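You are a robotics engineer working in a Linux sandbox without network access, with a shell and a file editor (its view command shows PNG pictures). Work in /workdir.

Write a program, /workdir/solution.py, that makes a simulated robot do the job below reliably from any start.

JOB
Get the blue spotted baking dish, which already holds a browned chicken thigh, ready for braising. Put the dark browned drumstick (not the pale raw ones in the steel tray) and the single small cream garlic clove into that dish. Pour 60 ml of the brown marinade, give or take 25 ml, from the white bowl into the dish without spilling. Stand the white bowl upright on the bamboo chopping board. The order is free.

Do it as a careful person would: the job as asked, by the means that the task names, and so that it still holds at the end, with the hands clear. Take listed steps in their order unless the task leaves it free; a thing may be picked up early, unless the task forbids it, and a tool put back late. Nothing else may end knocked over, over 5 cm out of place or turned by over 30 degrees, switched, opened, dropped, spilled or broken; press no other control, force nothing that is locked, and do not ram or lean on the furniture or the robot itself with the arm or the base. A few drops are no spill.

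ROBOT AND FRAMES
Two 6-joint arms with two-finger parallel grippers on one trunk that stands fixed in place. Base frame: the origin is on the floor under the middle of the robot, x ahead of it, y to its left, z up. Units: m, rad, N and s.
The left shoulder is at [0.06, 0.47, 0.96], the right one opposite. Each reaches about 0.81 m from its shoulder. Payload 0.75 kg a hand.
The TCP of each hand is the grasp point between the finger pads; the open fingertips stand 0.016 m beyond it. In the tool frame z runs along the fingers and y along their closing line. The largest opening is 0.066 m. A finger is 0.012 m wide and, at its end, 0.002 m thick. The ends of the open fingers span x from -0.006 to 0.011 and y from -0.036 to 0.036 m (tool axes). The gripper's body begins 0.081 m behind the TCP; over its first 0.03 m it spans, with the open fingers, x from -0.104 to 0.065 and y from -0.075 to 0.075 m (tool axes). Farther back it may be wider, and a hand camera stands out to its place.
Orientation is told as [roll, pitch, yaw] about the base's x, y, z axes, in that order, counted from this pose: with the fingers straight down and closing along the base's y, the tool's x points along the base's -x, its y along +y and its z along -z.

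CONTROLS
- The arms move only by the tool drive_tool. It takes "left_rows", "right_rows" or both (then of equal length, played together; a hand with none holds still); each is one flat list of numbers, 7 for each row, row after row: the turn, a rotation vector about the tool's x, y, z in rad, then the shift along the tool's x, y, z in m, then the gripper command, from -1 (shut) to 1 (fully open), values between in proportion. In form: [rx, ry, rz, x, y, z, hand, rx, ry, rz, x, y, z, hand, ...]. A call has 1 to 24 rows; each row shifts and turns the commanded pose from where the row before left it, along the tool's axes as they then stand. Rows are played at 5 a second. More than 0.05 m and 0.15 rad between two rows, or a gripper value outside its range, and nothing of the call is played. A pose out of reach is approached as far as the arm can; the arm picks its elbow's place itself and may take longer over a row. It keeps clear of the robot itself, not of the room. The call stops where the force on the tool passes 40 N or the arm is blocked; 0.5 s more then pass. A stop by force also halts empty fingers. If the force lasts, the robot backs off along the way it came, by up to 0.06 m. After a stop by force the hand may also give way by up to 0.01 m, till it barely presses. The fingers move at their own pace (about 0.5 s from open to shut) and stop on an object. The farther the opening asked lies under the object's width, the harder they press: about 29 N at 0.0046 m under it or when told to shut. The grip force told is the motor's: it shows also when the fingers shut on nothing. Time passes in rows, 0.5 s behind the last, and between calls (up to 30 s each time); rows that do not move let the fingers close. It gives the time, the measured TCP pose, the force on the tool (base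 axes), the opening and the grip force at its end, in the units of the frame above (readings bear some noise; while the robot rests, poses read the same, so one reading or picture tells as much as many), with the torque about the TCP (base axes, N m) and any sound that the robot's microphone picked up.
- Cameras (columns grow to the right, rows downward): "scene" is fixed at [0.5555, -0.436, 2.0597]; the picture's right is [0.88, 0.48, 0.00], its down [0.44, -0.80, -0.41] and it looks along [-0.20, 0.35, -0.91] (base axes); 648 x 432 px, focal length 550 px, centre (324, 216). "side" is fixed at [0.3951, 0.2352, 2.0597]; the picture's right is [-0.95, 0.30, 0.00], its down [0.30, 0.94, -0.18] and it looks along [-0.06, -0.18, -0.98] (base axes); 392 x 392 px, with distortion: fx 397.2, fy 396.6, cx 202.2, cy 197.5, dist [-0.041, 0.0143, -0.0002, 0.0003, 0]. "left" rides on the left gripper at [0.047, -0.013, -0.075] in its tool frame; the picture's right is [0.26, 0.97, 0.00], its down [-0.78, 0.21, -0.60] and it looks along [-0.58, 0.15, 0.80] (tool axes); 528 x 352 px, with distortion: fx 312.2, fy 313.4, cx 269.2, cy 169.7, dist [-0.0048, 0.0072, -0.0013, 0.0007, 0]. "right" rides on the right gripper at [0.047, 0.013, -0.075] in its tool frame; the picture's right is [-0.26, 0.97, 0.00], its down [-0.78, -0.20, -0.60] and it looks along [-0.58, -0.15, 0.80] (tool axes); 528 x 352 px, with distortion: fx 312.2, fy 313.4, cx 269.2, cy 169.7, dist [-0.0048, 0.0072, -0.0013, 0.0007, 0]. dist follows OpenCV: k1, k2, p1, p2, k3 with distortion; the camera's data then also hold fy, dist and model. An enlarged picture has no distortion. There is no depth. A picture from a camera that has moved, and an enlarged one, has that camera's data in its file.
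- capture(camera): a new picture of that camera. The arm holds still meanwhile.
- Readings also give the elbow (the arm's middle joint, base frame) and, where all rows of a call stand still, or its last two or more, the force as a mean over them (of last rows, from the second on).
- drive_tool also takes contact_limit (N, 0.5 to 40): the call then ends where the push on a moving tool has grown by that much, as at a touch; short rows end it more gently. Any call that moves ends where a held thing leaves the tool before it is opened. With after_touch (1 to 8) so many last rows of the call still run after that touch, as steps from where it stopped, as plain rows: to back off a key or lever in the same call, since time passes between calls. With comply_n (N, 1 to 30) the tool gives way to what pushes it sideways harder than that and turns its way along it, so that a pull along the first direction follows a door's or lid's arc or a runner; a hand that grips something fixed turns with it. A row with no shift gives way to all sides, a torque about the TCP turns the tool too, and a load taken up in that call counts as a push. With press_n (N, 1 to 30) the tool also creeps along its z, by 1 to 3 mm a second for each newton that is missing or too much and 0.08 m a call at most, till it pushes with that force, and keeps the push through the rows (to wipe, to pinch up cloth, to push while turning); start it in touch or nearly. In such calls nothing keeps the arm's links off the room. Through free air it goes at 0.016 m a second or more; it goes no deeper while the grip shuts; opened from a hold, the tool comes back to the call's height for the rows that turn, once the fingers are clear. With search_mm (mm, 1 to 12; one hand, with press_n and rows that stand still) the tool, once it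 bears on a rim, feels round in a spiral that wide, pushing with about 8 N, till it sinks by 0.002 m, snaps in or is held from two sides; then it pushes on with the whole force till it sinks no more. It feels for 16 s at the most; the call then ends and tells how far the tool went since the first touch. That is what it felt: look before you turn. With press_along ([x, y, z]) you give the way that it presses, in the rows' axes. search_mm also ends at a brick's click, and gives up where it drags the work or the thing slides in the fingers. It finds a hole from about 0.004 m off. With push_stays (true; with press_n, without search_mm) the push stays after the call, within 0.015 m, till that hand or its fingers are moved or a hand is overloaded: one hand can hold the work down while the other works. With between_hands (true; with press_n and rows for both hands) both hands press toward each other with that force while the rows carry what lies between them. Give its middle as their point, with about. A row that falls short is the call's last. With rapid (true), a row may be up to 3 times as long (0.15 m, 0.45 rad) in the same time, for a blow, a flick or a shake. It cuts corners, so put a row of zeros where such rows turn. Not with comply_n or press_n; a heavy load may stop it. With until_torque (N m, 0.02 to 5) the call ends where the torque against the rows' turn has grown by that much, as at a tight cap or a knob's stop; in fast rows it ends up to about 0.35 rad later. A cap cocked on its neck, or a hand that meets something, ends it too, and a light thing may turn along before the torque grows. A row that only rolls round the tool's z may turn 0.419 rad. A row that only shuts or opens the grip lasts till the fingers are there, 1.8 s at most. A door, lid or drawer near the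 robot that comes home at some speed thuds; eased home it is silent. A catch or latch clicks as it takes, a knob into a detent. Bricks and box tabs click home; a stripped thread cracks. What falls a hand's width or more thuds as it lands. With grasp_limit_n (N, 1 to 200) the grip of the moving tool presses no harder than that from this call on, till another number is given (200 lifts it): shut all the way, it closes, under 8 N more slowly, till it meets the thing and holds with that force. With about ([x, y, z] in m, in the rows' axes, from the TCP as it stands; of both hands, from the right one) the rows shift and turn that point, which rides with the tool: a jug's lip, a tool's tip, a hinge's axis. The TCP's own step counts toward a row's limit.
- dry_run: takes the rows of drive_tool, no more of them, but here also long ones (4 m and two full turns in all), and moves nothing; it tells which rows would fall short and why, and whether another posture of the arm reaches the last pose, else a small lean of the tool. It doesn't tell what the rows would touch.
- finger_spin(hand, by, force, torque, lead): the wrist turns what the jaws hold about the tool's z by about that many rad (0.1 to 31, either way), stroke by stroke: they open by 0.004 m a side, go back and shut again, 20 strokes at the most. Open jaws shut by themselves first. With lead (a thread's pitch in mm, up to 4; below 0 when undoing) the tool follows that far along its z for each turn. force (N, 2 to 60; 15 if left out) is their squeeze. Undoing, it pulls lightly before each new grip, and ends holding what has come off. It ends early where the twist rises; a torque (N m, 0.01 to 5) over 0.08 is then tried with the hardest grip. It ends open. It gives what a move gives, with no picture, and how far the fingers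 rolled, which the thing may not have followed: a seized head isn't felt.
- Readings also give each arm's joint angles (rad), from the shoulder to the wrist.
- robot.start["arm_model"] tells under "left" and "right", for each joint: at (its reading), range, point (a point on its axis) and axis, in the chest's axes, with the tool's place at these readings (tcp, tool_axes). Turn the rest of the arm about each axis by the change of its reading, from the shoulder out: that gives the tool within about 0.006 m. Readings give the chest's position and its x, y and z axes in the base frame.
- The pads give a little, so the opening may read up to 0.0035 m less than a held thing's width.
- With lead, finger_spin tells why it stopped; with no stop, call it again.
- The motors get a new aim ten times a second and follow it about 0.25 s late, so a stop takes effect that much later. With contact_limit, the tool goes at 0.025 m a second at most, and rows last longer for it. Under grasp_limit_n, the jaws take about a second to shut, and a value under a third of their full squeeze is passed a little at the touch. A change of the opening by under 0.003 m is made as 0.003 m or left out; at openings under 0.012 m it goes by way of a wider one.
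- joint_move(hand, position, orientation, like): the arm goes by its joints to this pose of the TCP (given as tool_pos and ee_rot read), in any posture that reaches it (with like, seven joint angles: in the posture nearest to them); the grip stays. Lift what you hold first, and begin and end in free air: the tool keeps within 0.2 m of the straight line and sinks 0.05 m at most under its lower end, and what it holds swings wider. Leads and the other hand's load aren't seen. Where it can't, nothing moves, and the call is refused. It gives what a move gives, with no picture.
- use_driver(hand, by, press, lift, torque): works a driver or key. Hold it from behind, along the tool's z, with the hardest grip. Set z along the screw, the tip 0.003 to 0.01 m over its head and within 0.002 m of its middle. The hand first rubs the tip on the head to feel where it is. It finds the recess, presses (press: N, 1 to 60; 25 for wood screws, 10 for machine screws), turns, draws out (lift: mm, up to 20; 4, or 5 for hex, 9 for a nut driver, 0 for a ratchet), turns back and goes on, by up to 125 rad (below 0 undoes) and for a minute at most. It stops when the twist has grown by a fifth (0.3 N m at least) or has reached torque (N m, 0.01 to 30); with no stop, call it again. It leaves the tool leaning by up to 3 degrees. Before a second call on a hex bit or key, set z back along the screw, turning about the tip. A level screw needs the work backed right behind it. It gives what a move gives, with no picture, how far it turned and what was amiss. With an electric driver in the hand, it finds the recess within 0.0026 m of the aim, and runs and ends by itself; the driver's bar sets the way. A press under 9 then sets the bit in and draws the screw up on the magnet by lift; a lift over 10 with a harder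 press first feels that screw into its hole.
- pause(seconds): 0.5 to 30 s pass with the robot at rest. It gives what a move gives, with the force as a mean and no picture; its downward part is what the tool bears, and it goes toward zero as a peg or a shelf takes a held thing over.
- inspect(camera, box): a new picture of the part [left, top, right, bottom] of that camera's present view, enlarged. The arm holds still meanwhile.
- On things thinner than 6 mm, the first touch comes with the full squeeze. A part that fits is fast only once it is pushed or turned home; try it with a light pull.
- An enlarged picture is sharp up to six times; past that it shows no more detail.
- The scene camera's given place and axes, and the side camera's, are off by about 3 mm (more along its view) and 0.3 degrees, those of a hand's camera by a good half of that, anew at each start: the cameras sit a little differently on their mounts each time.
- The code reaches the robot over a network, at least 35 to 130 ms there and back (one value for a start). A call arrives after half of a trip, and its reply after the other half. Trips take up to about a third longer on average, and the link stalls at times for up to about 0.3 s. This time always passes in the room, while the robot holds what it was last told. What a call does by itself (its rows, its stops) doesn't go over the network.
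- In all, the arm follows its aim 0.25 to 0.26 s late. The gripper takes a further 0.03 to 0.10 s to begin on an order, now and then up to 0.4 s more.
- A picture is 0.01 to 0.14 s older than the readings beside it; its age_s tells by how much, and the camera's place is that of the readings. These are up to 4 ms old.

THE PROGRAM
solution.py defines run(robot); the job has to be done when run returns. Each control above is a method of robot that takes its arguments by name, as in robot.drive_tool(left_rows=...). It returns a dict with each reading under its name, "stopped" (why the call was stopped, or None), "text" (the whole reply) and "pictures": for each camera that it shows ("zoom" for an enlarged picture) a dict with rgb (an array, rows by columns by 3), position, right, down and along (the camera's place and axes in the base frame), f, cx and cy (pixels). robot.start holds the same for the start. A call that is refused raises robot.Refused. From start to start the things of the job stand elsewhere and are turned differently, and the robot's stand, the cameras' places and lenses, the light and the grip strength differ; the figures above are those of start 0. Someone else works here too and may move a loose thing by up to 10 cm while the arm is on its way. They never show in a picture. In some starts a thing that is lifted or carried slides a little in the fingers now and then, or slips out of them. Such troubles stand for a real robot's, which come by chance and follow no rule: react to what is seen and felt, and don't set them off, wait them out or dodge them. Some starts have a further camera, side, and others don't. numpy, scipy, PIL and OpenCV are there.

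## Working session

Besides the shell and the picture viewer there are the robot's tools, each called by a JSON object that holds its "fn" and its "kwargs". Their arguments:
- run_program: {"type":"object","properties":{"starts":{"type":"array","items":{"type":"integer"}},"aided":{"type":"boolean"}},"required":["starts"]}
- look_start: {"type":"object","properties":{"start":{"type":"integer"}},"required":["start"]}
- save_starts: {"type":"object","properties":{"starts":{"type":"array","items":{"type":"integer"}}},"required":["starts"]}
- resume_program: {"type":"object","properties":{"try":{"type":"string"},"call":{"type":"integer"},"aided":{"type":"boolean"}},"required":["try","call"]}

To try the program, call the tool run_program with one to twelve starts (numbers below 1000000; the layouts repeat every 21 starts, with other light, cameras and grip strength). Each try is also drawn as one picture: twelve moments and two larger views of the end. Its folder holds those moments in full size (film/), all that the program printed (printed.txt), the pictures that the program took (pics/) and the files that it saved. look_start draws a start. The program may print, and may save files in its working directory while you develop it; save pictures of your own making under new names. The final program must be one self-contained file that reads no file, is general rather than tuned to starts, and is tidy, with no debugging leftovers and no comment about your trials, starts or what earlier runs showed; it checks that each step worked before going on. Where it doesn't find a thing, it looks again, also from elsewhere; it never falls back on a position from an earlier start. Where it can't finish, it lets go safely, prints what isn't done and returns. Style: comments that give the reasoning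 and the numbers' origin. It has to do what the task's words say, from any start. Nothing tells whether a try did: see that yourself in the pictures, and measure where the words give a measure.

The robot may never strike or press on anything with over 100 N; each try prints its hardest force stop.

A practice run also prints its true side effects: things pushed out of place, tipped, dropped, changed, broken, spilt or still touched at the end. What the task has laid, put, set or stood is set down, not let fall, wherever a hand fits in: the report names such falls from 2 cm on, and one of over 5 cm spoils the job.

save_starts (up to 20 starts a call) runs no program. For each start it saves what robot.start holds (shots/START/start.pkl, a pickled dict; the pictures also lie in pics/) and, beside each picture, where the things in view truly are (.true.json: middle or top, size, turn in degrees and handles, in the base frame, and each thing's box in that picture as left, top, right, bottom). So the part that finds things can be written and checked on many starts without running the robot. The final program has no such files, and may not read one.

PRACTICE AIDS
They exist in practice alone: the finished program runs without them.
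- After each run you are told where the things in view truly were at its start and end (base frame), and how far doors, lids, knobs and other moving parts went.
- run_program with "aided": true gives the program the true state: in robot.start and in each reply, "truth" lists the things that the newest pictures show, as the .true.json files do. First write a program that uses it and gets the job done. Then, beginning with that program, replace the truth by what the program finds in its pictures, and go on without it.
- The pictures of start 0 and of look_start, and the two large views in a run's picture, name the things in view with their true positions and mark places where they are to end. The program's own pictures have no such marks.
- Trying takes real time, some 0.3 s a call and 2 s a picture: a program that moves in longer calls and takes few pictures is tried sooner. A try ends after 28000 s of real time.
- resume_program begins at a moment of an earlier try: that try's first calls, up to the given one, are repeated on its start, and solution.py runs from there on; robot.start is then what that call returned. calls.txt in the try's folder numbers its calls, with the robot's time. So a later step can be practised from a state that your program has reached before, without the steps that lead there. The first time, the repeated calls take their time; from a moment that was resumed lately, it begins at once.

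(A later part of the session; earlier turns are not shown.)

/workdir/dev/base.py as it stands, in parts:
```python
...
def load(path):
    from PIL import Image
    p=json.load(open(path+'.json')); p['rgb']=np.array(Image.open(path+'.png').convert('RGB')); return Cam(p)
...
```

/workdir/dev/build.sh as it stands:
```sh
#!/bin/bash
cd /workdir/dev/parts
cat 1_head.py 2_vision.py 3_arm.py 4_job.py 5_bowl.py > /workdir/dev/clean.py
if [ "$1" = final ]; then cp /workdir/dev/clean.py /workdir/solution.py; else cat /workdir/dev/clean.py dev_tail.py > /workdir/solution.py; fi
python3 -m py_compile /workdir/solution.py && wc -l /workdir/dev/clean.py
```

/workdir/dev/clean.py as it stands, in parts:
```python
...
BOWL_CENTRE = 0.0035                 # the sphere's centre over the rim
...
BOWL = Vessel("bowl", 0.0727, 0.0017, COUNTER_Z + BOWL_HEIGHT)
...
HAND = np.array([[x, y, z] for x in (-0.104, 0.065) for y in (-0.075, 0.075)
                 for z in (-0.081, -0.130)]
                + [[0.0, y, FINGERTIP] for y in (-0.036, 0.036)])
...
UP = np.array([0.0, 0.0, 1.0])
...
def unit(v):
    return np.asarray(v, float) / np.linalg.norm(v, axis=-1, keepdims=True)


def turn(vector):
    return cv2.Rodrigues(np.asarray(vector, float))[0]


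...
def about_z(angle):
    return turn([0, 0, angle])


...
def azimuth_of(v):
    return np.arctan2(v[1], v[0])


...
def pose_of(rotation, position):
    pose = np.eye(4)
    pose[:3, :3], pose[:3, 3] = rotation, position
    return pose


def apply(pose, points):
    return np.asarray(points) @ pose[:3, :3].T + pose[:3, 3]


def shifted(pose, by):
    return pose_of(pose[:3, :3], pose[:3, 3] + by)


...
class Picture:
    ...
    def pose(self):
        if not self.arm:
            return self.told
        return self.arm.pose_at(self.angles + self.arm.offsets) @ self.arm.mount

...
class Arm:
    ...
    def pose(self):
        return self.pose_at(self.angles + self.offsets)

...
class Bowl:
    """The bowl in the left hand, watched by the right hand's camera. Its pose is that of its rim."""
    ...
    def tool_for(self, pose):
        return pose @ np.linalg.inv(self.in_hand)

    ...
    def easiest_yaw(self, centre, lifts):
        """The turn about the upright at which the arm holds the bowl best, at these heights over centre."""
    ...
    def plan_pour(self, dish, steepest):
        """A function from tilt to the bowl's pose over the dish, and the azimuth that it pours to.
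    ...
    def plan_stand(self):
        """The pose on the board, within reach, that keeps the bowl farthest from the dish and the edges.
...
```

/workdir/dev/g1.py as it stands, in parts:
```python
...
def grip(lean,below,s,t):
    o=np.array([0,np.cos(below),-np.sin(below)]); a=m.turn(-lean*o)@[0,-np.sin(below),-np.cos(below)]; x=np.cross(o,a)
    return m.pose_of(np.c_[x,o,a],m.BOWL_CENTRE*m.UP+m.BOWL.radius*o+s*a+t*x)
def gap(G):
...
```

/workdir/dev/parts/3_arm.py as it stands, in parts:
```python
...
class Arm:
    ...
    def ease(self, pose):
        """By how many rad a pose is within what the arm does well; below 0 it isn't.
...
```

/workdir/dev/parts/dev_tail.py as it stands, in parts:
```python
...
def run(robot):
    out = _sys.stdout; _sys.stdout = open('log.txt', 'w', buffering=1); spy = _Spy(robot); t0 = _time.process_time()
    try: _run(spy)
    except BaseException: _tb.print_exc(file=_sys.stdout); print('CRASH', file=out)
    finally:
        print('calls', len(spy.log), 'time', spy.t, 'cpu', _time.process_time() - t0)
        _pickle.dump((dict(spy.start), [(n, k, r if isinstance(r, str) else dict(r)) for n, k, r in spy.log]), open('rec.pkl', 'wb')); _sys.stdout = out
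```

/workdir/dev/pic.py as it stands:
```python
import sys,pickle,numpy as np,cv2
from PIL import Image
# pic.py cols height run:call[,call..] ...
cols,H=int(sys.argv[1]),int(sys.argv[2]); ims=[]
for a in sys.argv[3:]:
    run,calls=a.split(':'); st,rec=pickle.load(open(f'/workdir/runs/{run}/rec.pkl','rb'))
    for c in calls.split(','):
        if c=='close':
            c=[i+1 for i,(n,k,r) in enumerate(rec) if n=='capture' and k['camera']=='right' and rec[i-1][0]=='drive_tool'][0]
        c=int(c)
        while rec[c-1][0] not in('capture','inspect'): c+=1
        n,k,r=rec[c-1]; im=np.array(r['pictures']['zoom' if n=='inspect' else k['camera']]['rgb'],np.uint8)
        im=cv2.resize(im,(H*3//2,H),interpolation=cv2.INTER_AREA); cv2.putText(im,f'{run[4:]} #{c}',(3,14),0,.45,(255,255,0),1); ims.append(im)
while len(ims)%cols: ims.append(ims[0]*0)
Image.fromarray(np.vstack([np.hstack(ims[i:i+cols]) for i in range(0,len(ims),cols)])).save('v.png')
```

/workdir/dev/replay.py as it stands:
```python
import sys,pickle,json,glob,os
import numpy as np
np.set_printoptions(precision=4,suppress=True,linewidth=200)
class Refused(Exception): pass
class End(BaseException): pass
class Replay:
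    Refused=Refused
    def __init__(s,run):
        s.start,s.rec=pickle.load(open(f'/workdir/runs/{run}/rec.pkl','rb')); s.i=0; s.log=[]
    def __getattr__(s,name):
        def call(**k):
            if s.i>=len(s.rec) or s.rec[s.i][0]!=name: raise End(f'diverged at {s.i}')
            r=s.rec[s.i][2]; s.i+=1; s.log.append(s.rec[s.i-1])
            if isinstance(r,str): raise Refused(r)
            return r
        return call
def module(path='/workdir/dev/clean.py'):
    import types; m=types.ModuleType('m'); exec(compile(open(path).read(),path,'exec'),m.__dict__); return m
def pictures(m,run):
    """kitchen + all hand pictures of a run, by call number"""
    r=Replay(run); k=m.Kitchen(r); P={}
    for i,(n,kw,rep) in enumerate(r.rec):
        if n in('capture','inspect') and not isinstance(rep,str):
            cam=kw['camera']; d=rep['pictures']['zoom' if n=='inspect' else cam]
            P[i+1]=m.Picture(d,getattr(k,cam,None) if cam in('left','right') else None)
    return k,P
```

```bash
cd /workdir/dev; ./build.sh; sed -n 60,100p ../runs/018_start109/calls.txt | cut -c1-110; cat > t21.py <<'E'
from replay import *
from g1 import grip,gap
import g1,io,contextlib
m=g1.m; k=g1.k; L=k.left
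for lean,below,s,t in ((38,20,.003,-.009),(38,26,.017,-.010),(30,25,.016,-.011),(22,23,.014,-.010)):
  G=grip(np.radians(lean),np.radians(below),s,t); m.Bowl.GRIP=G; print('==',lean,below,np.round(gap(G),4),'body',m.apply(G,m.HAND[:-2])[:,2].min().round(3))
  for d,bw in(((.45,-.1),(.492,.265)),((.45,-.05),(.5,.363)),((.4,0),(.354,.308)),((.45,0),(.414,.412))):
    dish=np.r_[d,.959]; k.place=lambda v,p=None:dish; k.board=m.pose_of(m.about_z(np.radians(-92)),np.r_[np.add(d,(.065,-.032)),.918])
    b=m.Bowl(k); c=np.r_[bw,.968]; y=b.easiest_yaw(c,(0,.1)); o='take %.1f ease %.2f'%(y,L.ease(b.tool_for(m.pose_of(m.about_z(y),c))))
    for droop in(0,.15):
        b.in_hand=np.linalg.inv(b.GRIP)@m.pose_of(m.turn([droop,0,0]),[0,0,0])
        f=io.StringIO()
        with contextlib.redirect_stdout(f):
            try: T,way=b.plan_pour(dish,1.1); s_=b.plan_stand()
            except m.Trouble as e: print(e); continue
        P=m.apply(b.tool_for(s_),m.HAND[:-2]); low=P[P[:,2]<.975]
        o+=' | '+f.getvalue().split('\n')[0].replace('np.float64','')[10:].replace('0000000000000','')[:42]+' stand %s yaw %.1f low %s'%((s_[:2,3]-dish[:2]).round(3),m.azimuth_of(s_[:3,0]),(low-np.r_[d,0]).round(2).tolist())
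    print(o)
E
python3 t21.py
```

```text
1537 /workdir/dev/clean.py
60 73.1 s drive_tool
61 75.0 s drive_tool
62 76.8 s drive_tool
63 78.3 s drive_tool
64 81.2 s joint_move
65 81.3 s inspect
66 83.7 s joint_move
67 83.9 s capture
68 85.3 s joint_move
69 85.5 s inspect
70 88.6 s joint_move
71 88.8 s inspect
72 91.8 s joint_move
73 91.9 s inspect
74 94.0 s joint_move
75 95.5 s drive_tool
76 97.7 s joint_move
77 97.9 s inspect
78 99.7 s drive_tool
79 99.8 s inspect
80 102.4 s drive_tool
81 103.8 s drive_tool
82 104.0 s inspect
83 105.9 s drive_tool
84 106.0 s inspect
85 107.8 s drive_tool
86 107.9 s inspect
87 109.0 s drive_tool
88 109.2 s inspect
89 111.6 s drive_tool
90 111.8 s inspect
91 112.7 s capture
92 113.6 s inspect
93 114.6 s capture
94 115.4 s inspect
95 116.5 s capture
96 120.2 s drive_tool
97 122.4 s drive_tool
98 122.6 s inspect
99 125.0 s drive_tool
100 125.2 s inspect
== 38 20 [0.0168 0.0661 0.022  0.032 ] body -0.022
take -0.4 ease 0.31 | ((0.8), -2.3, 0.035) -0.09029698575835854 stand [0.145 0.131] yaw 0.1 low [[0.04, 0.27, 0.96]] | ((0.901), -2.6, 0.02) 0.014465950945989084 stand [0.16  0.123] yaw 0.1 low [[0.05, 0.25, 0.94]]
take -0.2 ease 0.30 | ((0.8), -2.3, 0) 0.08750682959753142 stand [0.164 0.123] yaw 0.2 low [[0.05, 0.25, 0.96]] | ((0.601), -2.3, 0) 0.15 stand [0.164 0.123] yaw 0.2 low [[0.05, 0.25, 0.94]]
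take -0.5 ease 0.37 | ((0.5), -2.3, 0) 0.15 stand [0.168 0.118] yaw 0.3 low [[0.04, 0.23, 0.96]] | ((0.601), -2.3, 0) 0.15 stand [0.168 0.118] yaw 0.6 low [[0.01, 0.19, 0.94]]
take -0.2 ease 0.34 | ((0.401), -2.3, 0) 0.15 stand [0.168 0.114] yaw 0.2 low [[0.04, 0.24, 0.96]] | ((0.601), -2.3, 0) 0.15 stand [0.168 0.114] yaw 0.4 low [[0.02, 0.21, 0.94]]
== 38 26 [0.0145 0.0672 0.0292 0.0448] body -0.046
take -0.4 ease 0.34 | ((1.002), -2.6, 0.035) -0.0274691749806247 stand [0.153 0.127] yaw 0.1 low [[0.05, 0.26, 0.94], [0.02, 0.27, 0.97]] | ((0.901), -2.6, 0.02) 0.05499999999999998 stand [0.16  0.123] yaw 0.2 low [[0.05, 0.23, 0.92], [0.02, 0.25, 0.95]]
take -0.2 ease 0.34 | ((0.8), -2.3, 0) 0.14148971946112843 stand [0.164 0.123] yaw 0.2 low [[0.06, 0.25, 0.94], [0.03, 0.26, 0.97]] | ((0.601), -2.3, 0) 0.15 stand [0.164 0.123] yaw 0.5 low [[0.03, 0.2, 0.92], [-0.01, 0.21, 0.95]]
take -0.4 ease 0.32 | ((0.601), -2.3, 0) 0.15 stand [0.168 0.118] yaw 0.5 low [[0.03, 0.2, 0.94], [-0.01, 0.2, 0.97]] | ((1.002), -2.3, 0) 0.15 stand [0.168 0.118] yaw 0.7 low [[0.02, 0.17, 0.92], [-0.02, 0.16, 0.95]]
take -0.1 ease 0.30 | ((0.5), -2.3, 0) 0.15 stand [0.168 0.114] yaw 0.3 low [[0.04, 0.22, 0.94], [0.01, 0.23, 0.97]] | ((1.002), -2.3, 0) 0.15 stand [0.168 0.114] yaw 0.6 low [[0.02, 0.17, 0.92], [-0.01, 0.17, 0.95]]
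== 30 25 [0.0143 0.0674 0.028  0.0457] body -0.032
take -0.2 ease 0.32 | ((1.002), -2.6, 0.035) -0.1322560202357111 stand [0.133 0.136] yaw 0.3 low [[0.01, 0.25, 0.95]] | ((0.901), -2.6, 0.035) -0.00532 stand [0.16  0.123] yaw 0.3 low [[0.04, 0.23, 0.93], [0.01, 0.25, 0.97]]
take -0.0 ease 0.30 | ((0.901), -2.6, 0.02) 0.05499999999999998 stand [0.164 0.123] yaw 0.4 low [[0.04, 0.23, 0.95]] | ((0.901), -2.6, 0) 0.13499999999999998 stand [0.164 0.123] yaw 0.4 low [[0.04, 0.22, 0.93], [0.01, 0.24, 0.97]]
take -0.3 ease 0.34 | ((0.401), -2.3, 0) 0.15 stand [0.168 0.118] yaw -0.0 low [[0.09, 0.27, 0.95]] | ((0.601), -2.3, 0) 0.15 stand [0.168 0.118] yaw -0.1 low [[0.1, 0.27, 0.93], [0.08, 0.29, 0.97]]
take 0.0 ease 0.32 | ((0.601), -2.3, 0) 0.15 stand [0.168 0.114] yaw 0.4 low [[0.03, 0.21, 0.95]] | ((0.5), -2.3, 0) 0.15 stand [0.168 0.114] yaw 0.6 low [[0.02, 0.18, 0.93], [-0.01, 0.18, 0.97]]
== 22 23 [0.0145 0.0673 0.0256 0.0455] body -0.016
take -0.0 ease 0.35 | ((1.1), -2.6, 0.035) -0.28235183326301705 stand [0.129 0.14 ] yaw 0.4 low [[-0.0, 0.25, 0.97]] | ((1.3), -2.9, 0.035) -0.079441687302895 stand [0.145 0.131] yaw 0.4 low [[0.02, 0.24, 0.95]]
take 0.2 ease 0.33 | ((1.002), -2.6, 0.035) -0.00532 stand [0.157 0.127] yaw 0.5 low [[0.02, 0.23, 0.97]] | ((1.3), -2.9, 0) 0.09728905428981874 stand [0.164 0.123] yaw 0.5 low [[0.03, 0.22, 0.95]]
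take -0.1 ease 0.35 | ((0.601), -2.3, 0) 0.15 stand [0.168 0.118] yaw 0.5 low [[0.03, 0.22, 0.97]] | ((0.5), -2.3, 0) 0.15 stand [0.168 0.118] yaw 0.1 low [[0.08, 0.26, 0.95]]
take 0.2 ease 0.33 | ((0.901), -2.6, 0) 0.13499999999999998 stand [0.168 0.114] yaw 0.5 low [[0.03, 0.21, 0.97]] | ((0.7), -2.3, 0) 0.15 stand [0.168 0.114] yaw 0.5 low [[0.03, 0.2, 0.95]]
```

View /workdir/runs/018_start109/film.png

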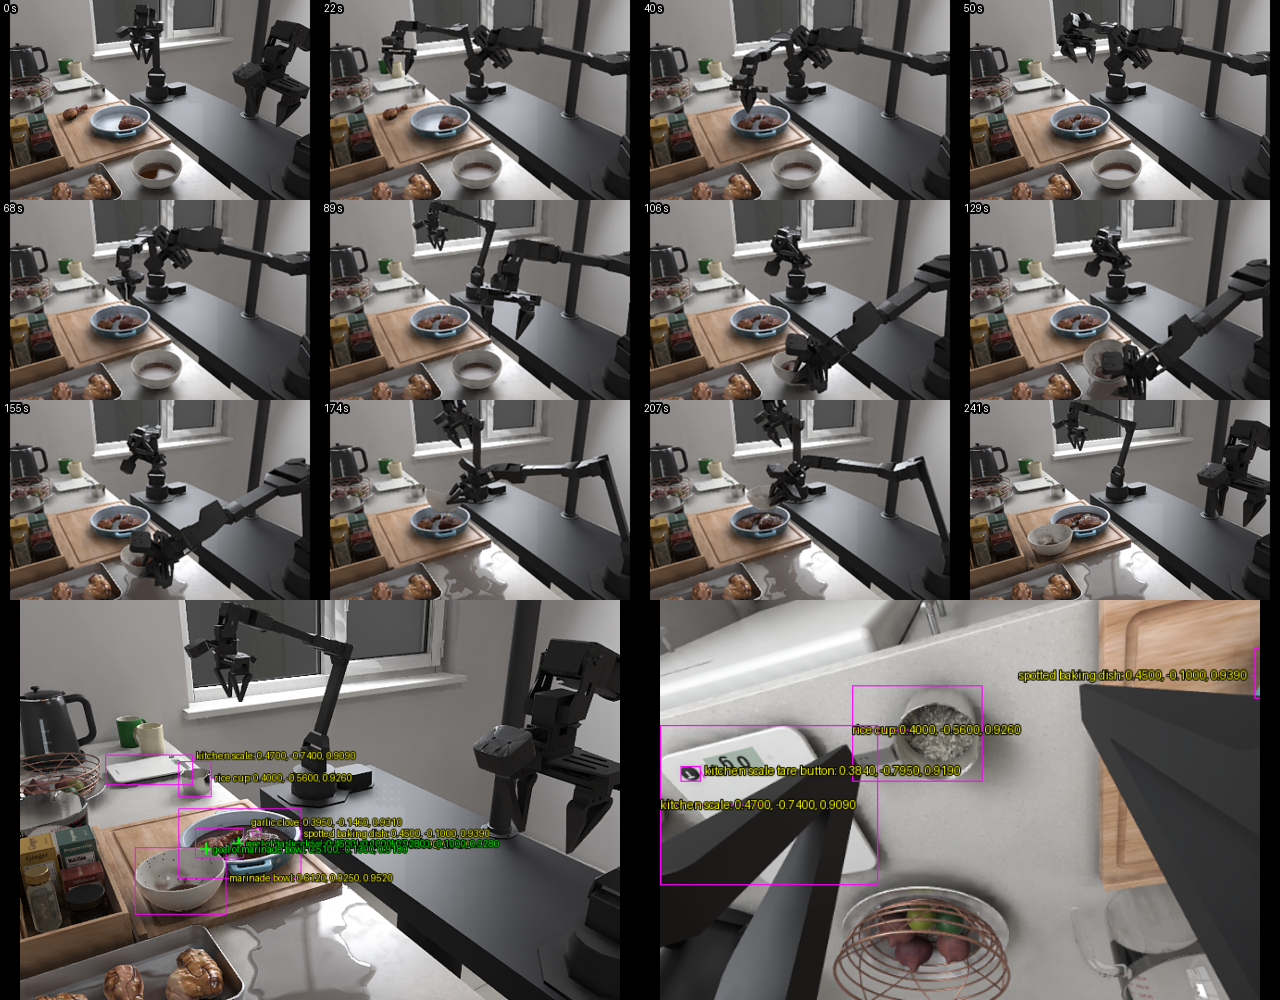

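```bash
cd /workdir/dev; cat > exp5.py <<'E'
RESUME=('018_start109',73)
def _grip(lean,below,s,t):
    lean,below=np.radians([lean,below])
    o=np.array([0,np.cos(below),-np.sin(below)]); a=turn(-lean*o)@[0,-np.sin(below),-np.cos(below)]; x=np.cross(o,a)
    return pose_of(np.c_[x,o,a],BOWL_CENTRE*UP+BOWL.radius*o+s*a+t*x)
Bowl.GRIP=_grip(38,26,.017,-.010)
def off_the_rim(pose): return shifted(pose, 0.07 * unit(UP - pose[:3, 2]))
E
cat clean.py exp5.py parts/dev_tail.py > ../solution.py
```

```text
(no output)
```

{"fn": "resume_program", "kwargs": {"try": "018_start109", "call": 73}}

```text
start 109: the program ran to its end; ended at 196 s after 95 calls; force stops 0; side effects: none; picture: runs/020_start109/film.png
truly, at the start (base frame, m): browned chicken drumstick middle [0.58, -0.291, 0.94], turned -90.0 degrees; spotted baking dish middle [0.45, -0.1, 0.939], turned -105.0 degrees; garlic clove middle [0.42, -0.3, 0.924], turned -90.0 degrees; marinade bowl middle [0.492, 0.265, 0.934], turned 73.0 degrees; chopping board top [0.51, -0.13, 0.918], turned -90.0 degrees; browned chicken thigh middle [0.434, -0.061, 0.946], turned -90.0 degrees; bamboo chopping board middle [0.515, -0.132, 0.914], turned -92.0 degrees; oven temperature dial middle [0.293, 0.452, 0.806], turned to 0.0 degrees (shut 0.0, open 260.0); hob four zone key middle [0.629, 0.49, 0.906], slid to -0.0 (shut 0.0, open 0.002); hob three zone key middle [0.629, 0.53, 0.906], slid to -0.0 (shut 0.0, open 0.002); hob two zone key middle [0.629, 0.57, 0.906], slid to -0.0 (shut 0.0, open 0.002); rice cup middle [0.4, -0.56, 0.926], turned -90.0 degrees; hob one zone key middle [0.629, 0.61, 0.906], slid to -0.0 (shut 0.0, open 0.002)
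truly, at the end (base frame, m): browned chicken drumstick middle [0.497, -0.103, 0.947], turned -84.0 degrees; spotted baking dish middle [0.45, -0.1, 0.939], turned -105.0 degrees; garlic clove middle [0.39, -0.142, 0.93], turned 3.0 degrees; marinade bowl middle [0.617, 0.021, 0.952], turned 113.0 degrees; chopping board top [0.51, -0.13, 0.918], turned -90.0 degrees; rice cup middle [0.4, -0.56, 0.926], turned -90.0 degrees; oven temperature dial middle [0.293, 0.452, 0.806], turned to 0.0 degrees (shut 0.0, open 260.0); kitchen scale middle [0.47, -0.74, 0.909], turned -90.0 degrees; kitchen scale tare button middle [0.384, -0.795, 0.919], slid to -0.0 (shut 0.0, open 0.002); hob four zone key middle [0.629, 0.49, 0.906], slid to -0.0 (shut 0.0, open 0.002); hob three zone key middle [0.629, 0.53, 0.906], slid to -0.0 (shut 0.0, open 0.002); hob two zone key middle [0.629, 0.57, 0.906], slid to -0.0 (shut 0.0, open 0.002); hob one zone key middle [0.629, 0.61, 0.906], slid to -0.0 (shut 0.0, open 0.002)
truly, parts that move: oven temperature dial turns from 0 (shut) to 260 (open) degrees: 0 at the start, 0 to 0 on the way, 0 at the end; hob four zone key slides from 0 (shut) to 2 (open) mm: -0 at the start, -0 to -0 on the way, -0 at the end; hob three zone key slides from 0 (shut) to 2 (open) mm: -0 at the start, -0 to -0 on the way, -0 at the end; hob two zone key slides from 0 (shut) to 2 (open) mm: -0 at the start, -0 to -0 on the way, -0 at the end; hob one zone key slides from 0 (shut) to 2 (open) mm: -0 at the start, -0 to -0 on the way, -0 at the end; top drawer slides from 0 (shut) to 475 (open) mm: 0 at the start, 0 to 0 on the way, 0 at the end; crockery cupboard door turns from 0 (shut) to 94 (open) degrees: 0 at the start, 0 to 0 on the way, 0 at the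 end; hob plus key slides from 0 (shut) to 2 (open) mm: -0 at the start, -0 to -0 on the way, -0 at the end
```

```bash
cd /workdir/dev; sed -n '/#73 /,$p' ../runs/020_start109/log.txt | cut -c1-170; python3 pic.py 3 300 020_start109:79,82,86,88,90,92
```

```text
   #73 sight left bowl q0.82 raw [0.4947 0.2516 0.968 ] [-1.5  0.2] fit [0.4926 0.254  0.9678] [-1.1  0.1] off [ 1.   0.3 -0.1 -4.3 -0.6  2.8]
   #77 sight right bowl q0.95 raw [0.4945 0.2565 0.9678] [-0.   0.9] fit [0.4933 0.2571 0.9679] [0.  0.9] off [ 0.5  0.2  0.5 -2.3 -0.7 -1.6]
   #79 sight right bowl q0.92 raw [0.4932 0.2569 0.9683] [0.  0.9] fit [0.4933 0.2572 0.9685] [0.  0.9] off [ 0.5  0.3  0.5 -2.3 -0.6 -1.6]
   #82 bowl [0.4976 0.2532 0.9693] [ 2.9 -1.3] 0.77 in hand [5. 2. 1.] [ 3.1 -0.5] w 0.0138 V 157
   #84 bowl [0.4876 0.2523 0.9749] [-8.7 -6.5] 0.82 in hand [ -2.  -1. -10.] [ -3.  -10.4] w 0.0104 V 152
   #86 bowl [0.4963 0.2559 0.9875] [-0.4 -1.8] 0.87 in hand [ -2.  -1. -11.] [ -2.3 -11.3] w 0.0104 V 145
   #88 bowl [0.4983 0.2536 0.9917] [ 0.3 -0.4] 0.88 in hand [ -2.  -1. -11.] [ -2.4 -11.3] w 0.0104 V 146
   #90 bowl [0.5053 0.2366 1.0427] [ 0.9 -2.8] 0.91 in hand [ 12.  -9. -32.] [ -1.  -12.9] w 0.0148 V 109
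   #92 bowl [0.4983 0.2543 1.0644] [ 0.2 -0.4] 0.92 in hand [ 12. -10. -33.] [ -0.9 -12.8] w 0.0148 V 145
pour plan (np.float64(1.0000000000000002), -2.6, 0) 0.09890829004426527
   #94 sight right dish q0.83 raw [ 0.4501 -0.1069  0.9582] [ 0.8 -0.1] fit [ 0.4502 -0.1066  0.9584] [ 0.8 -0.1] off [ 0.6  0.3  0.5 -2.3 -0.7 -1.6]
   #96 bowl [ 0.4586 -0.097   1.0695] [ 2.9 -1.5] 0.8 in hand [ 15.  -8. -30.] [  0.8 -14.2] w 0.0148 V 142
   #98 bowl [ 0.4571 -0.1001  1.061 ] [ 0.9 -0.1] 0.85 in hand [ 15.  -7. -30.] [  0.3 -13.8] w 0.0148 V 143
   #100 bowl [ 0.4565 -0.101   1.0645] [ 0.8 -0.4] 0.85 in hand [ 15.  -8. -29.] [  0.6 -13.9] w 0.0148 V 142
   #101 sight right dish q0.54 raw [ 0.4502 -0.1064  0.9587] [0.8 0. ] fit [ 0.4507 -0.1062  0.9588] [0.7 0. ] off [ 0.6  0.3  0.5 -2.3 -0.8 -1.6]
   #103 bowl [ 0.4561 -0.1013  1.0687] [ 0.8 -0.4] 0.79 in hand [ 15.  -8. -29.] [  0.8 -14.1] w 0.0148 V 142
   #104 bowl [ 0.4563 -0.1013  1.0686] [ 0.6 -0.3] 0.83 in hand [ 15.  -8. -29.] [  0.6 -14. ] w 0.0148 V 142
poured 0.0 of 141.77055953868427
   #106 bowl [ 0.4591 -0.0981  1.0664] [-17.  -10.9] 0.76 in hand [ 17.  -6. -32.] [ -0.8 -14.5] w 0.0148 V 128
   #109 bowl [ 0.4569 -0.1011  1.0707] [-23.2 -13.9] 0.79 in hand [ 17.  -6. -33.] [ -1.3 -14.5] w 0.0148 V 133
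   #111 bowl [ 0.456  -0.102   1.0707] [-23.9 -15.2] 0.8 in hand [ 17.  -5. -33.] [ -1.5 -14.7] w 0.0148 V 129
tilt 30.1 3.682844205254213
   #113 bowl [ 0.4571 -0.101   1.07  ] [-25.3 -15.7] 0.82 in hand [ 17.  -5. -34.] [ -1.8 -14.5] w 0.0148 V 129
tilt 31.5 3.765118747153906
   #115 bowl [ 0.4556 -0.1007  1.067 ] [-25.3 -16.6] 0.85 in hand [ 17.  -6. -33.] [ -1.5 -14.5] w 0.0148 V 131
tilt 32.9 1.9166891915362214
   #117 bowl [ 0.4574 -0.1001  1.0682] [-27.3 -17.4] 0.88 in hand [ 17.  -5. -33.] [ -1.8 -14.6] w 0.0148 V 132
tilt 34.4 1.011677078440158
   #119 bowl [ 0.4568 -0.1012  1.0703] [-28.4 -17.2] 0.9 in hand [ 17.  -5. -33.] [ -1.8 -14.1] w 0.0148 V 127
tilt 35.8 6.149521185268199
   #121 bowl [ 0.4567 -0.1013  1.0705] [-28.5 -17.2] 0.88 in hand [ 17.  -5. -33.] [ -1.8 -14.1] w 0.0148 V 126
tilt 35.8 6.459241188923386
   #123 bowl [ 0.4575 -0.1006  1.0708] [-29.9 -18.6] 0.87 in hand [ 16.  -5. -33.] [ -2.2 -14.3] w 0.0148 V 124
tilt 37.2 8.704814687874944
   #125 bowl [ 0.4575 -0.1009  1.0704] [-30.4 -18.7] 0.9 in hand [ 16.  -5. -33.] [ -2.5 -14. ] w 0.0148 V 115
tilt 38.7 17.672564163136315
   #127 bowl [ 0.4574 -0.1013  1.0704] [-30.3 -18.7] 0.88 in hand [ 16.  -5. -33.] [ -2.3 -14.1] w 0.0148 V 109
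tilt 38.7 23.423664285090652
   #129 bowl [ 0.4574 -0.1014  1.0705] [-30.1 -18.8] 0.9 in hand [ 16.  -5. -33.] [ -2.1 -14.2] w 0.0148 V 106
tilt 38.7 26.90376712033941
   #131 bowl [ 0.4572 -0.1009  1.07  ] [-30.9 -19.7] 0.88 in hand [ 16.  -6. -33.] [ -1.9 -14.3] w 0.0148 V 103
tilt 40.1 29.9523721130642
   #133 bowl [ 0.4568 -0.1004  1.0697] [-32.5 -19.6] 0.82 in hand [ 16.  -6. -33.] [ -2.2 -13.7] w 0.0148 V 95
tilt 41.5 38.1699783892696
   #135 bowl [ 0.4456 -0.1009  1.0754] [-27.7 -12.3] 0.87 in hand [ 11.  -4. -22.] [ 4.2 -5.6] w 0.0125 V 90
tilt 41.5 42.731680291578
   #137 bowl [ 0.4565 -0.0998  1.0716] [-34.1 -20.4] 0.85 in hand [ 11.  -4. -22.] [ 2.7 -5.3] w 0.0125 V 83
tilt 43.0 49.595819739793995
   #139 bowl [ 0.4564 -0.1001  1.0718] [-34.3 -20.2] 0.87 in hand [ 10.  -4. -22.] [ 2.7 -5.1] w 0.0125 V 71
tilt 43.0 61.775914916279405
   #143 bowl [ 0.4582 -0.1023  1.0786] [ 3.  -0.2] 0.76 in hand [ 10.  -6. -18.] [ 6.  -5.4] w 0.0125 V 82
   #144 bowl [ 0.4579 -0.1024  1.079 ] [ 3.  -0.1] 0.79 in hand [  9.  -6. -18.] [ 6.  -5.3] w 0.0125 V 80
poured 60.77009951111904 of 141.77055953868427
stand [0.1646 0.122  0.0272] 0.015378459096578062 0.11440143473862752 [-0.6585  0.8691  0.9474  0.427   0.4515 -1.2354]
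   #149 bowl [0.6027 0.0256 1.0694] [-0.9 -0.2] 0.76 in hand [  8.  -7. -21.] [ 5.4 -5.3] w 0.0125 V 82
   #151 bowl [0.611  0.0191 1.0405] [-0.3  0.2] 0.78 in hand [  7.  -7. -22.] [ 5.4 -5.6] w 0.0125 V 82
   #153 bowl [0.6143 0.0168 0.9998] [ 0.1 -0.6] 0.79 in hand [  6.  -8. -21.] [ 5.3 -5.8] w 0.0125 V 80
   #155 bowl [0.6154 0.0151 0.9851] [-0.6  0.1] 0.82 in hand [  7.  -7. -21.] [ 5.1 -5.5] w 0.0125 V 81
   #157 bowl [0.6159 0.015  0.9853] [-0.7  0.5] 0.81 in hand [  7.  -8. -21.] [ 5.2 -5.6] w 0.0125 V 80
   #164 sight right bowl q0.90 raw [0.617  0.0141 0.9845] [ 0.1 -0.8] fit [0.6169 0.0138 0.9847] [ 0.1 -0.7] off [ 0.6  0.2  0.6 -2.4 -0.8 -1.7]
   #166 sight right dish q0.99 raw [ 0.4495 -0.1058  0.9596] [-0.3 -0.1] fit [ 0.4492 -0.1059  0.9595] [-0.3 -0.1] off [ 0.6  0.2  0.6 -2.4 -0.7 -1.7]
Done, with 61 ml of marinade.
calls 168 time 196.3 cpu 9.01141451
```

View /workdir/dev/v.png

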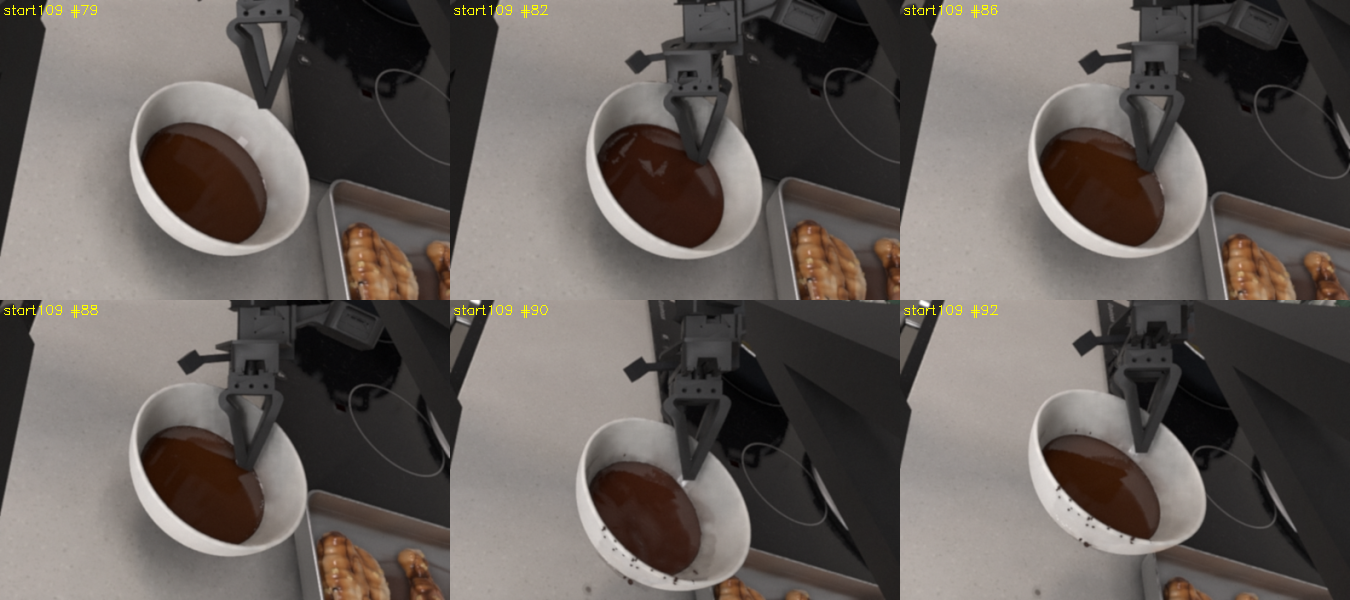

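```bash
cd /workdir/dev; cat > t22.py <<'E'
import pickle,glob,subprocess,sys
args=[]
for d in sorted(sum([glob.glob(f'/workdir/runs/{p}_start*') for p in sys.argv[1:]],[])):
    st,rec=pickle.load(open(d+'/rec.pkl','rb'))
    c=[i+1 for i,(n,k,r) in enumerate(rec) if n in('inspect','capture') and k['camera']=='left' and rec[i-1][0]=='drive_tool' and 'right_rows' in rec[i-1][1] and rec[i-1][1]['right_rows'][-1]==-1][:1]
    if c: args.append(d.split('/')[-1]+':%d'%c[0])
subprocess.run(['python3','pic.py','4','220']+args)
E
python3 t22.py 016 017 018; python3 - <<'E'
import pickle
st,rec=pickle.load(open('/workdir/runs/018_start109/rec.pkl','rb'))
for i in range(24,36):
    n,k,r=rec[i]; print(i+1,n,r.get('time'),r.get('right_tool_pos'),r.get('right_width'),r.get('right_finger_force'))
print(rec[32][2]['text'])
E
```

```text
25 drive_tool 27.3 [0.6067, -0.2853, 0.9404] 0.066 0.1
26 drive_tool 28.4 [0.6084, -0.2851, 0.9446] 0.066 0.0
27 drive_tool 29.9 [0.6086, -0.2848, 0.9455] 0.0458 19.5
28 drive_tool 31.8 [0.5986, -0.2873, 0.9837] 0.0455 18.5
29 drive_tool 33.8 [0.5501, -0.2999, 1.078] 0.0447 16.8
30 inspect None None None None
31 drive_tool 36.5 [0.4721, -0.1449, 1.0786] 0.0447 16.8
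32 inspect None None None None
33 drive_tool 39.6 [0.4917, -0.128, 0.9914] 0.0 16.5
34 drive_tool 41.0 [0.4916, -0.128, 0.9913] 0.012 0.1
35 drive_tool 42.9 [0.4769, -0.1429, 1.0558] 0.012 0.1
36 drive_tool 44.3 [0.4623, -0.1539, 1.1163] 0.012 0.0
time: 39.6
left_tool_pos: [0.3274, 0.0482, 1.2183]
left_ee_rot: [-0.965, 0.555, 0.073]
left_contact_force: [1.0, -1.4, 0.9]
left_torque: [-0.08, -0.1, 0.14]
left_width: 0.066
left_finger_force: 0.1
left_joint angles: [0.677, 0.183, 0.0, 1.15, 0.972, 1.353, 1.056]
left_elbow: [0.148, 0.399, 1.2441]
right_tool_pos: [0.4917, -0.128, 0.9914]
right_ee_rot: [0.065, -0.352, 0.749]
right_contact_force: [4.5, 3.1, 1.8]
right_torque: [-0.21, 0.14, 0.02]
right_width: 0.0
right_finger_force: 16.5
right_joint angles: [0.632, 0.452, 0.0, 1.204, 0.115, 1.145, -0.159]
right_elbow: [0.2091, -0.3611, 1.2038]
right joints allow a turn about the tool's z of: [3.142, -2.793]
chest position: [-0.0002, 0.0002, 0.9599]
chest axes: [[1.0, 0.0, 0.0], [0.0, 1.0, 0.0], [0.0, 0.0, 1.0]]
stopped in row 8 (right hand): the held thing left the tool; the commanded pose is now the measured one
```

View /workdir/dev/v.png

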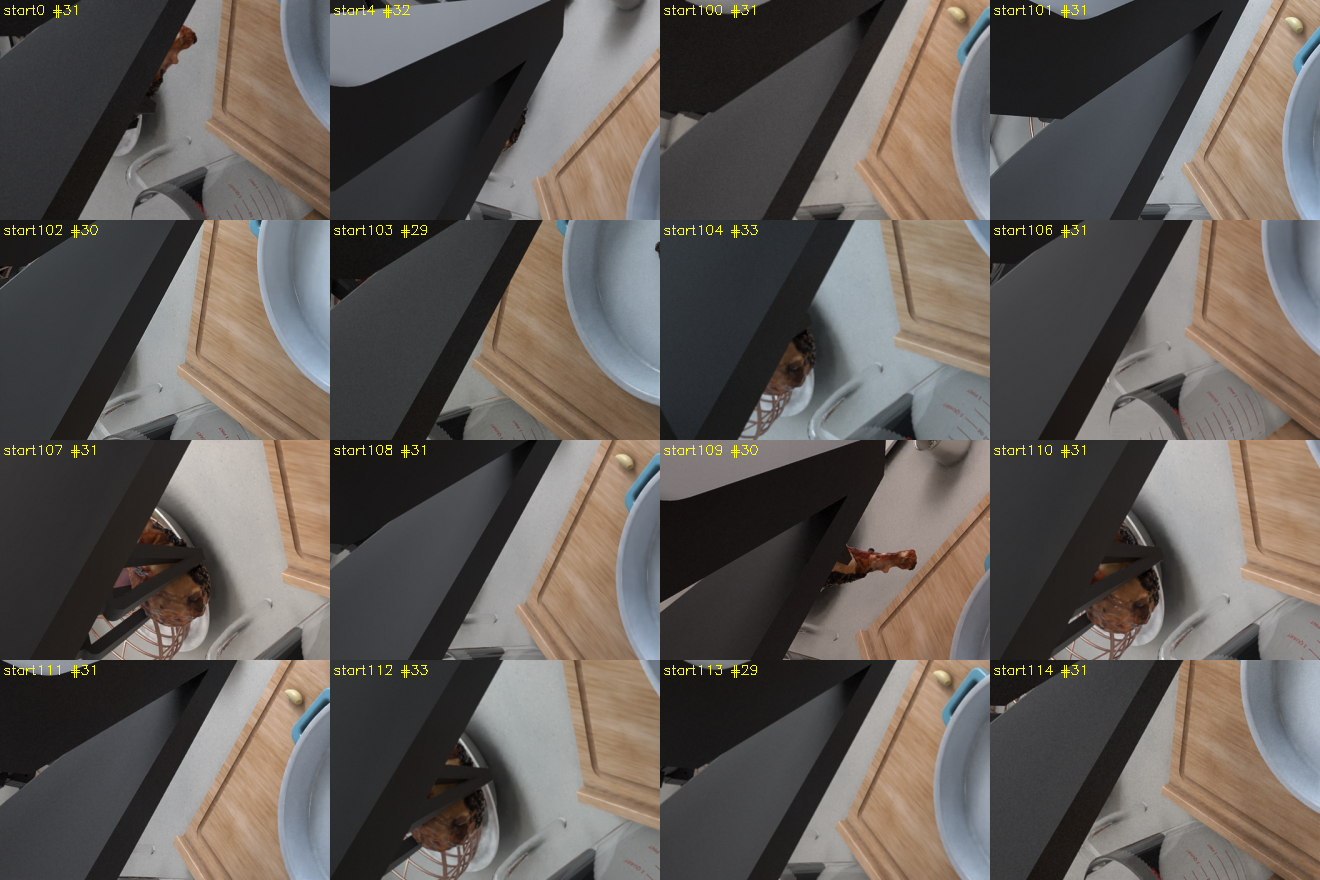

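```bash
cd /workdir/dev; python3 pic.py 3 300 018_start109:30,32 018_start108:32 017_start100:32 018_start110:32 016_start4:33; python3 - <<'E'
import pickle,glob
for d in sorted(glob.glob('/workdir/runs/01[678]_start*')):
    st,rec=pickle.load(open(d+'/rec.pkl','rb'))
    o=[]
    for n,k,r in rec:
        if n=='drive_tool' and 'right_rows' in k and not isinstance(r,str):
            o.append('%.1f'%(r['right_width']*1e3) if k['right_rows'][-1]==-1 else '|')
    import re
    print(d[-8:],re.sub(r'(\| )+','| ',' '.join(o)))
E
```

```text
6_start0 | 44.6 44.6 41.8 41.8 40.3 38.4 | 11.5 11.5 11.5 11.5 11.5 11.5 | |
6_start4 | 44.9 44.8 44.8 44.8 44.8 44.8 | 11.6 11.6 11.6 11.6 11.6 11.6 | |
start100 | 45.1 45.1 45.1 45.1 45.1 45.1 45.1 | 11.3 11.3 11.3 11.1 11.1 11.1 | |
start101 | 44.0 43.2 43.2 40.8 39.6 38.4 | 11.6 11.6 11.6 11.6 11.6 11.6 | |
start102 | 40.6 40.6 40.6 40.6 40.6 40.6 40.6 | 12.2 12.2 12.2 11.8 11.8 11.8 | |
start103 | 41.5 41.5 41.5 41.3 41.3 41.3 | 12.2 12.2 12.2 12.2 12.2 12.2 | |
start104 | 44.4 44.0 44.0 44.0 44.0 44.0 44.0 | 12.0 12.0 12.0 12.0 12.0 12.0 | |
start106 | 44.6 44.5 41.6 41.5 41.5 41.5 38.5 | 11.8 11.8 11.8 11.8 11.8 11.8 | |
start107 | 43.8 43.8 43.8 43.8 43.8 43.8 | 12.2 12.2 12.2 11.8 11.8 11.8 | |
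start108 | 44.3 44.1 43.9 43.9 43.9 43.9 | 11.6 11.6 11.6 11.8 11.8 11.6 | |
start109 | 45.8 45.5 44.7 44.7 0.0 | 11.7 11.7 11.7 11.7 11.7 11.7 | |
start110 | 41.5 41.4 41.4 41.4 41.4 41.4 | 11.6 11.6 11.6 11.6 11.6 11.6 | |
start111 | 45.2 45.0 45.0 45.0 45.0 45.0 | 12.0 12.0 12.0 12.0 12.0 11.8 | |
start112 | 43.0 40.8 40.8 40.3 40.3 40.0 | 11.8 11.8 11.8 11.8 11.8 11.5 | |
start113 | 42.2 42.2 42.2 42.2 42.2 42.2 | 11.8 11.8 11.8 11.8 11.8 11.8 | |
start114 | 45.1 44.5 42.2 42.2 41.7 41.0 | 11.2 11.2 11.2 11.2 11.2 11.2 | |
```

View /workdir/dev/v.png

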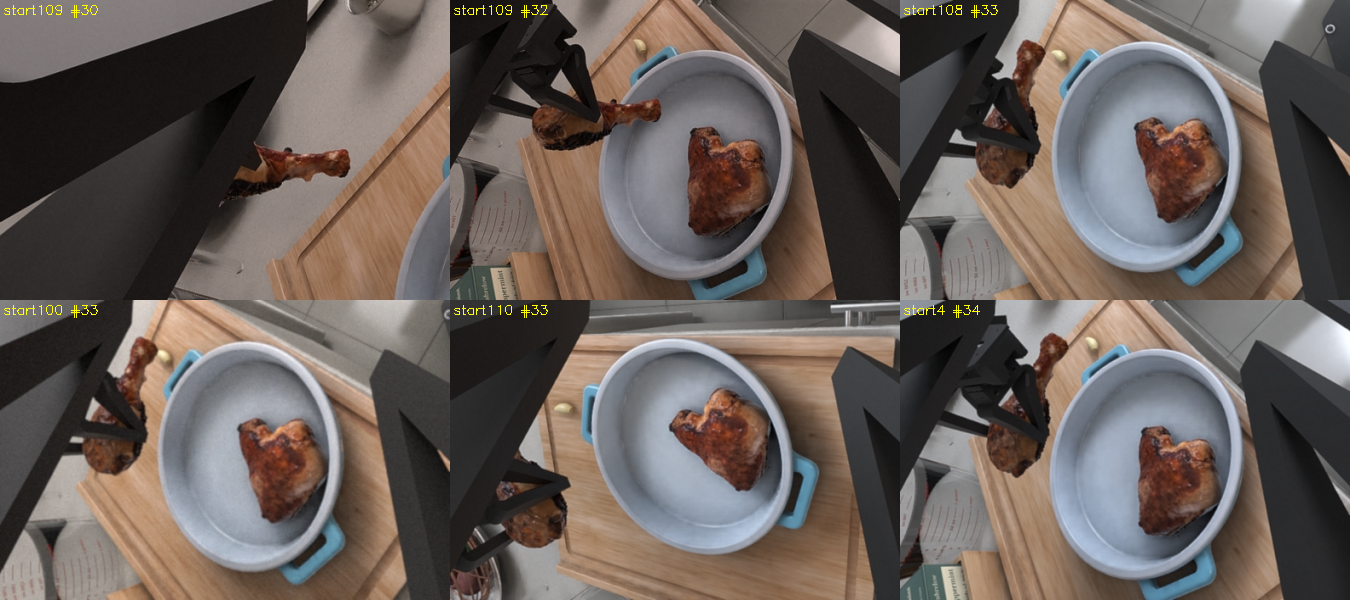

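```bash
cd /workdir/dev; python3 pic.py 3 300 016_start0:32 017_start101:32 017_start106:32,34 018_start112:34 018_start114:32
```

```text
(no output)
```

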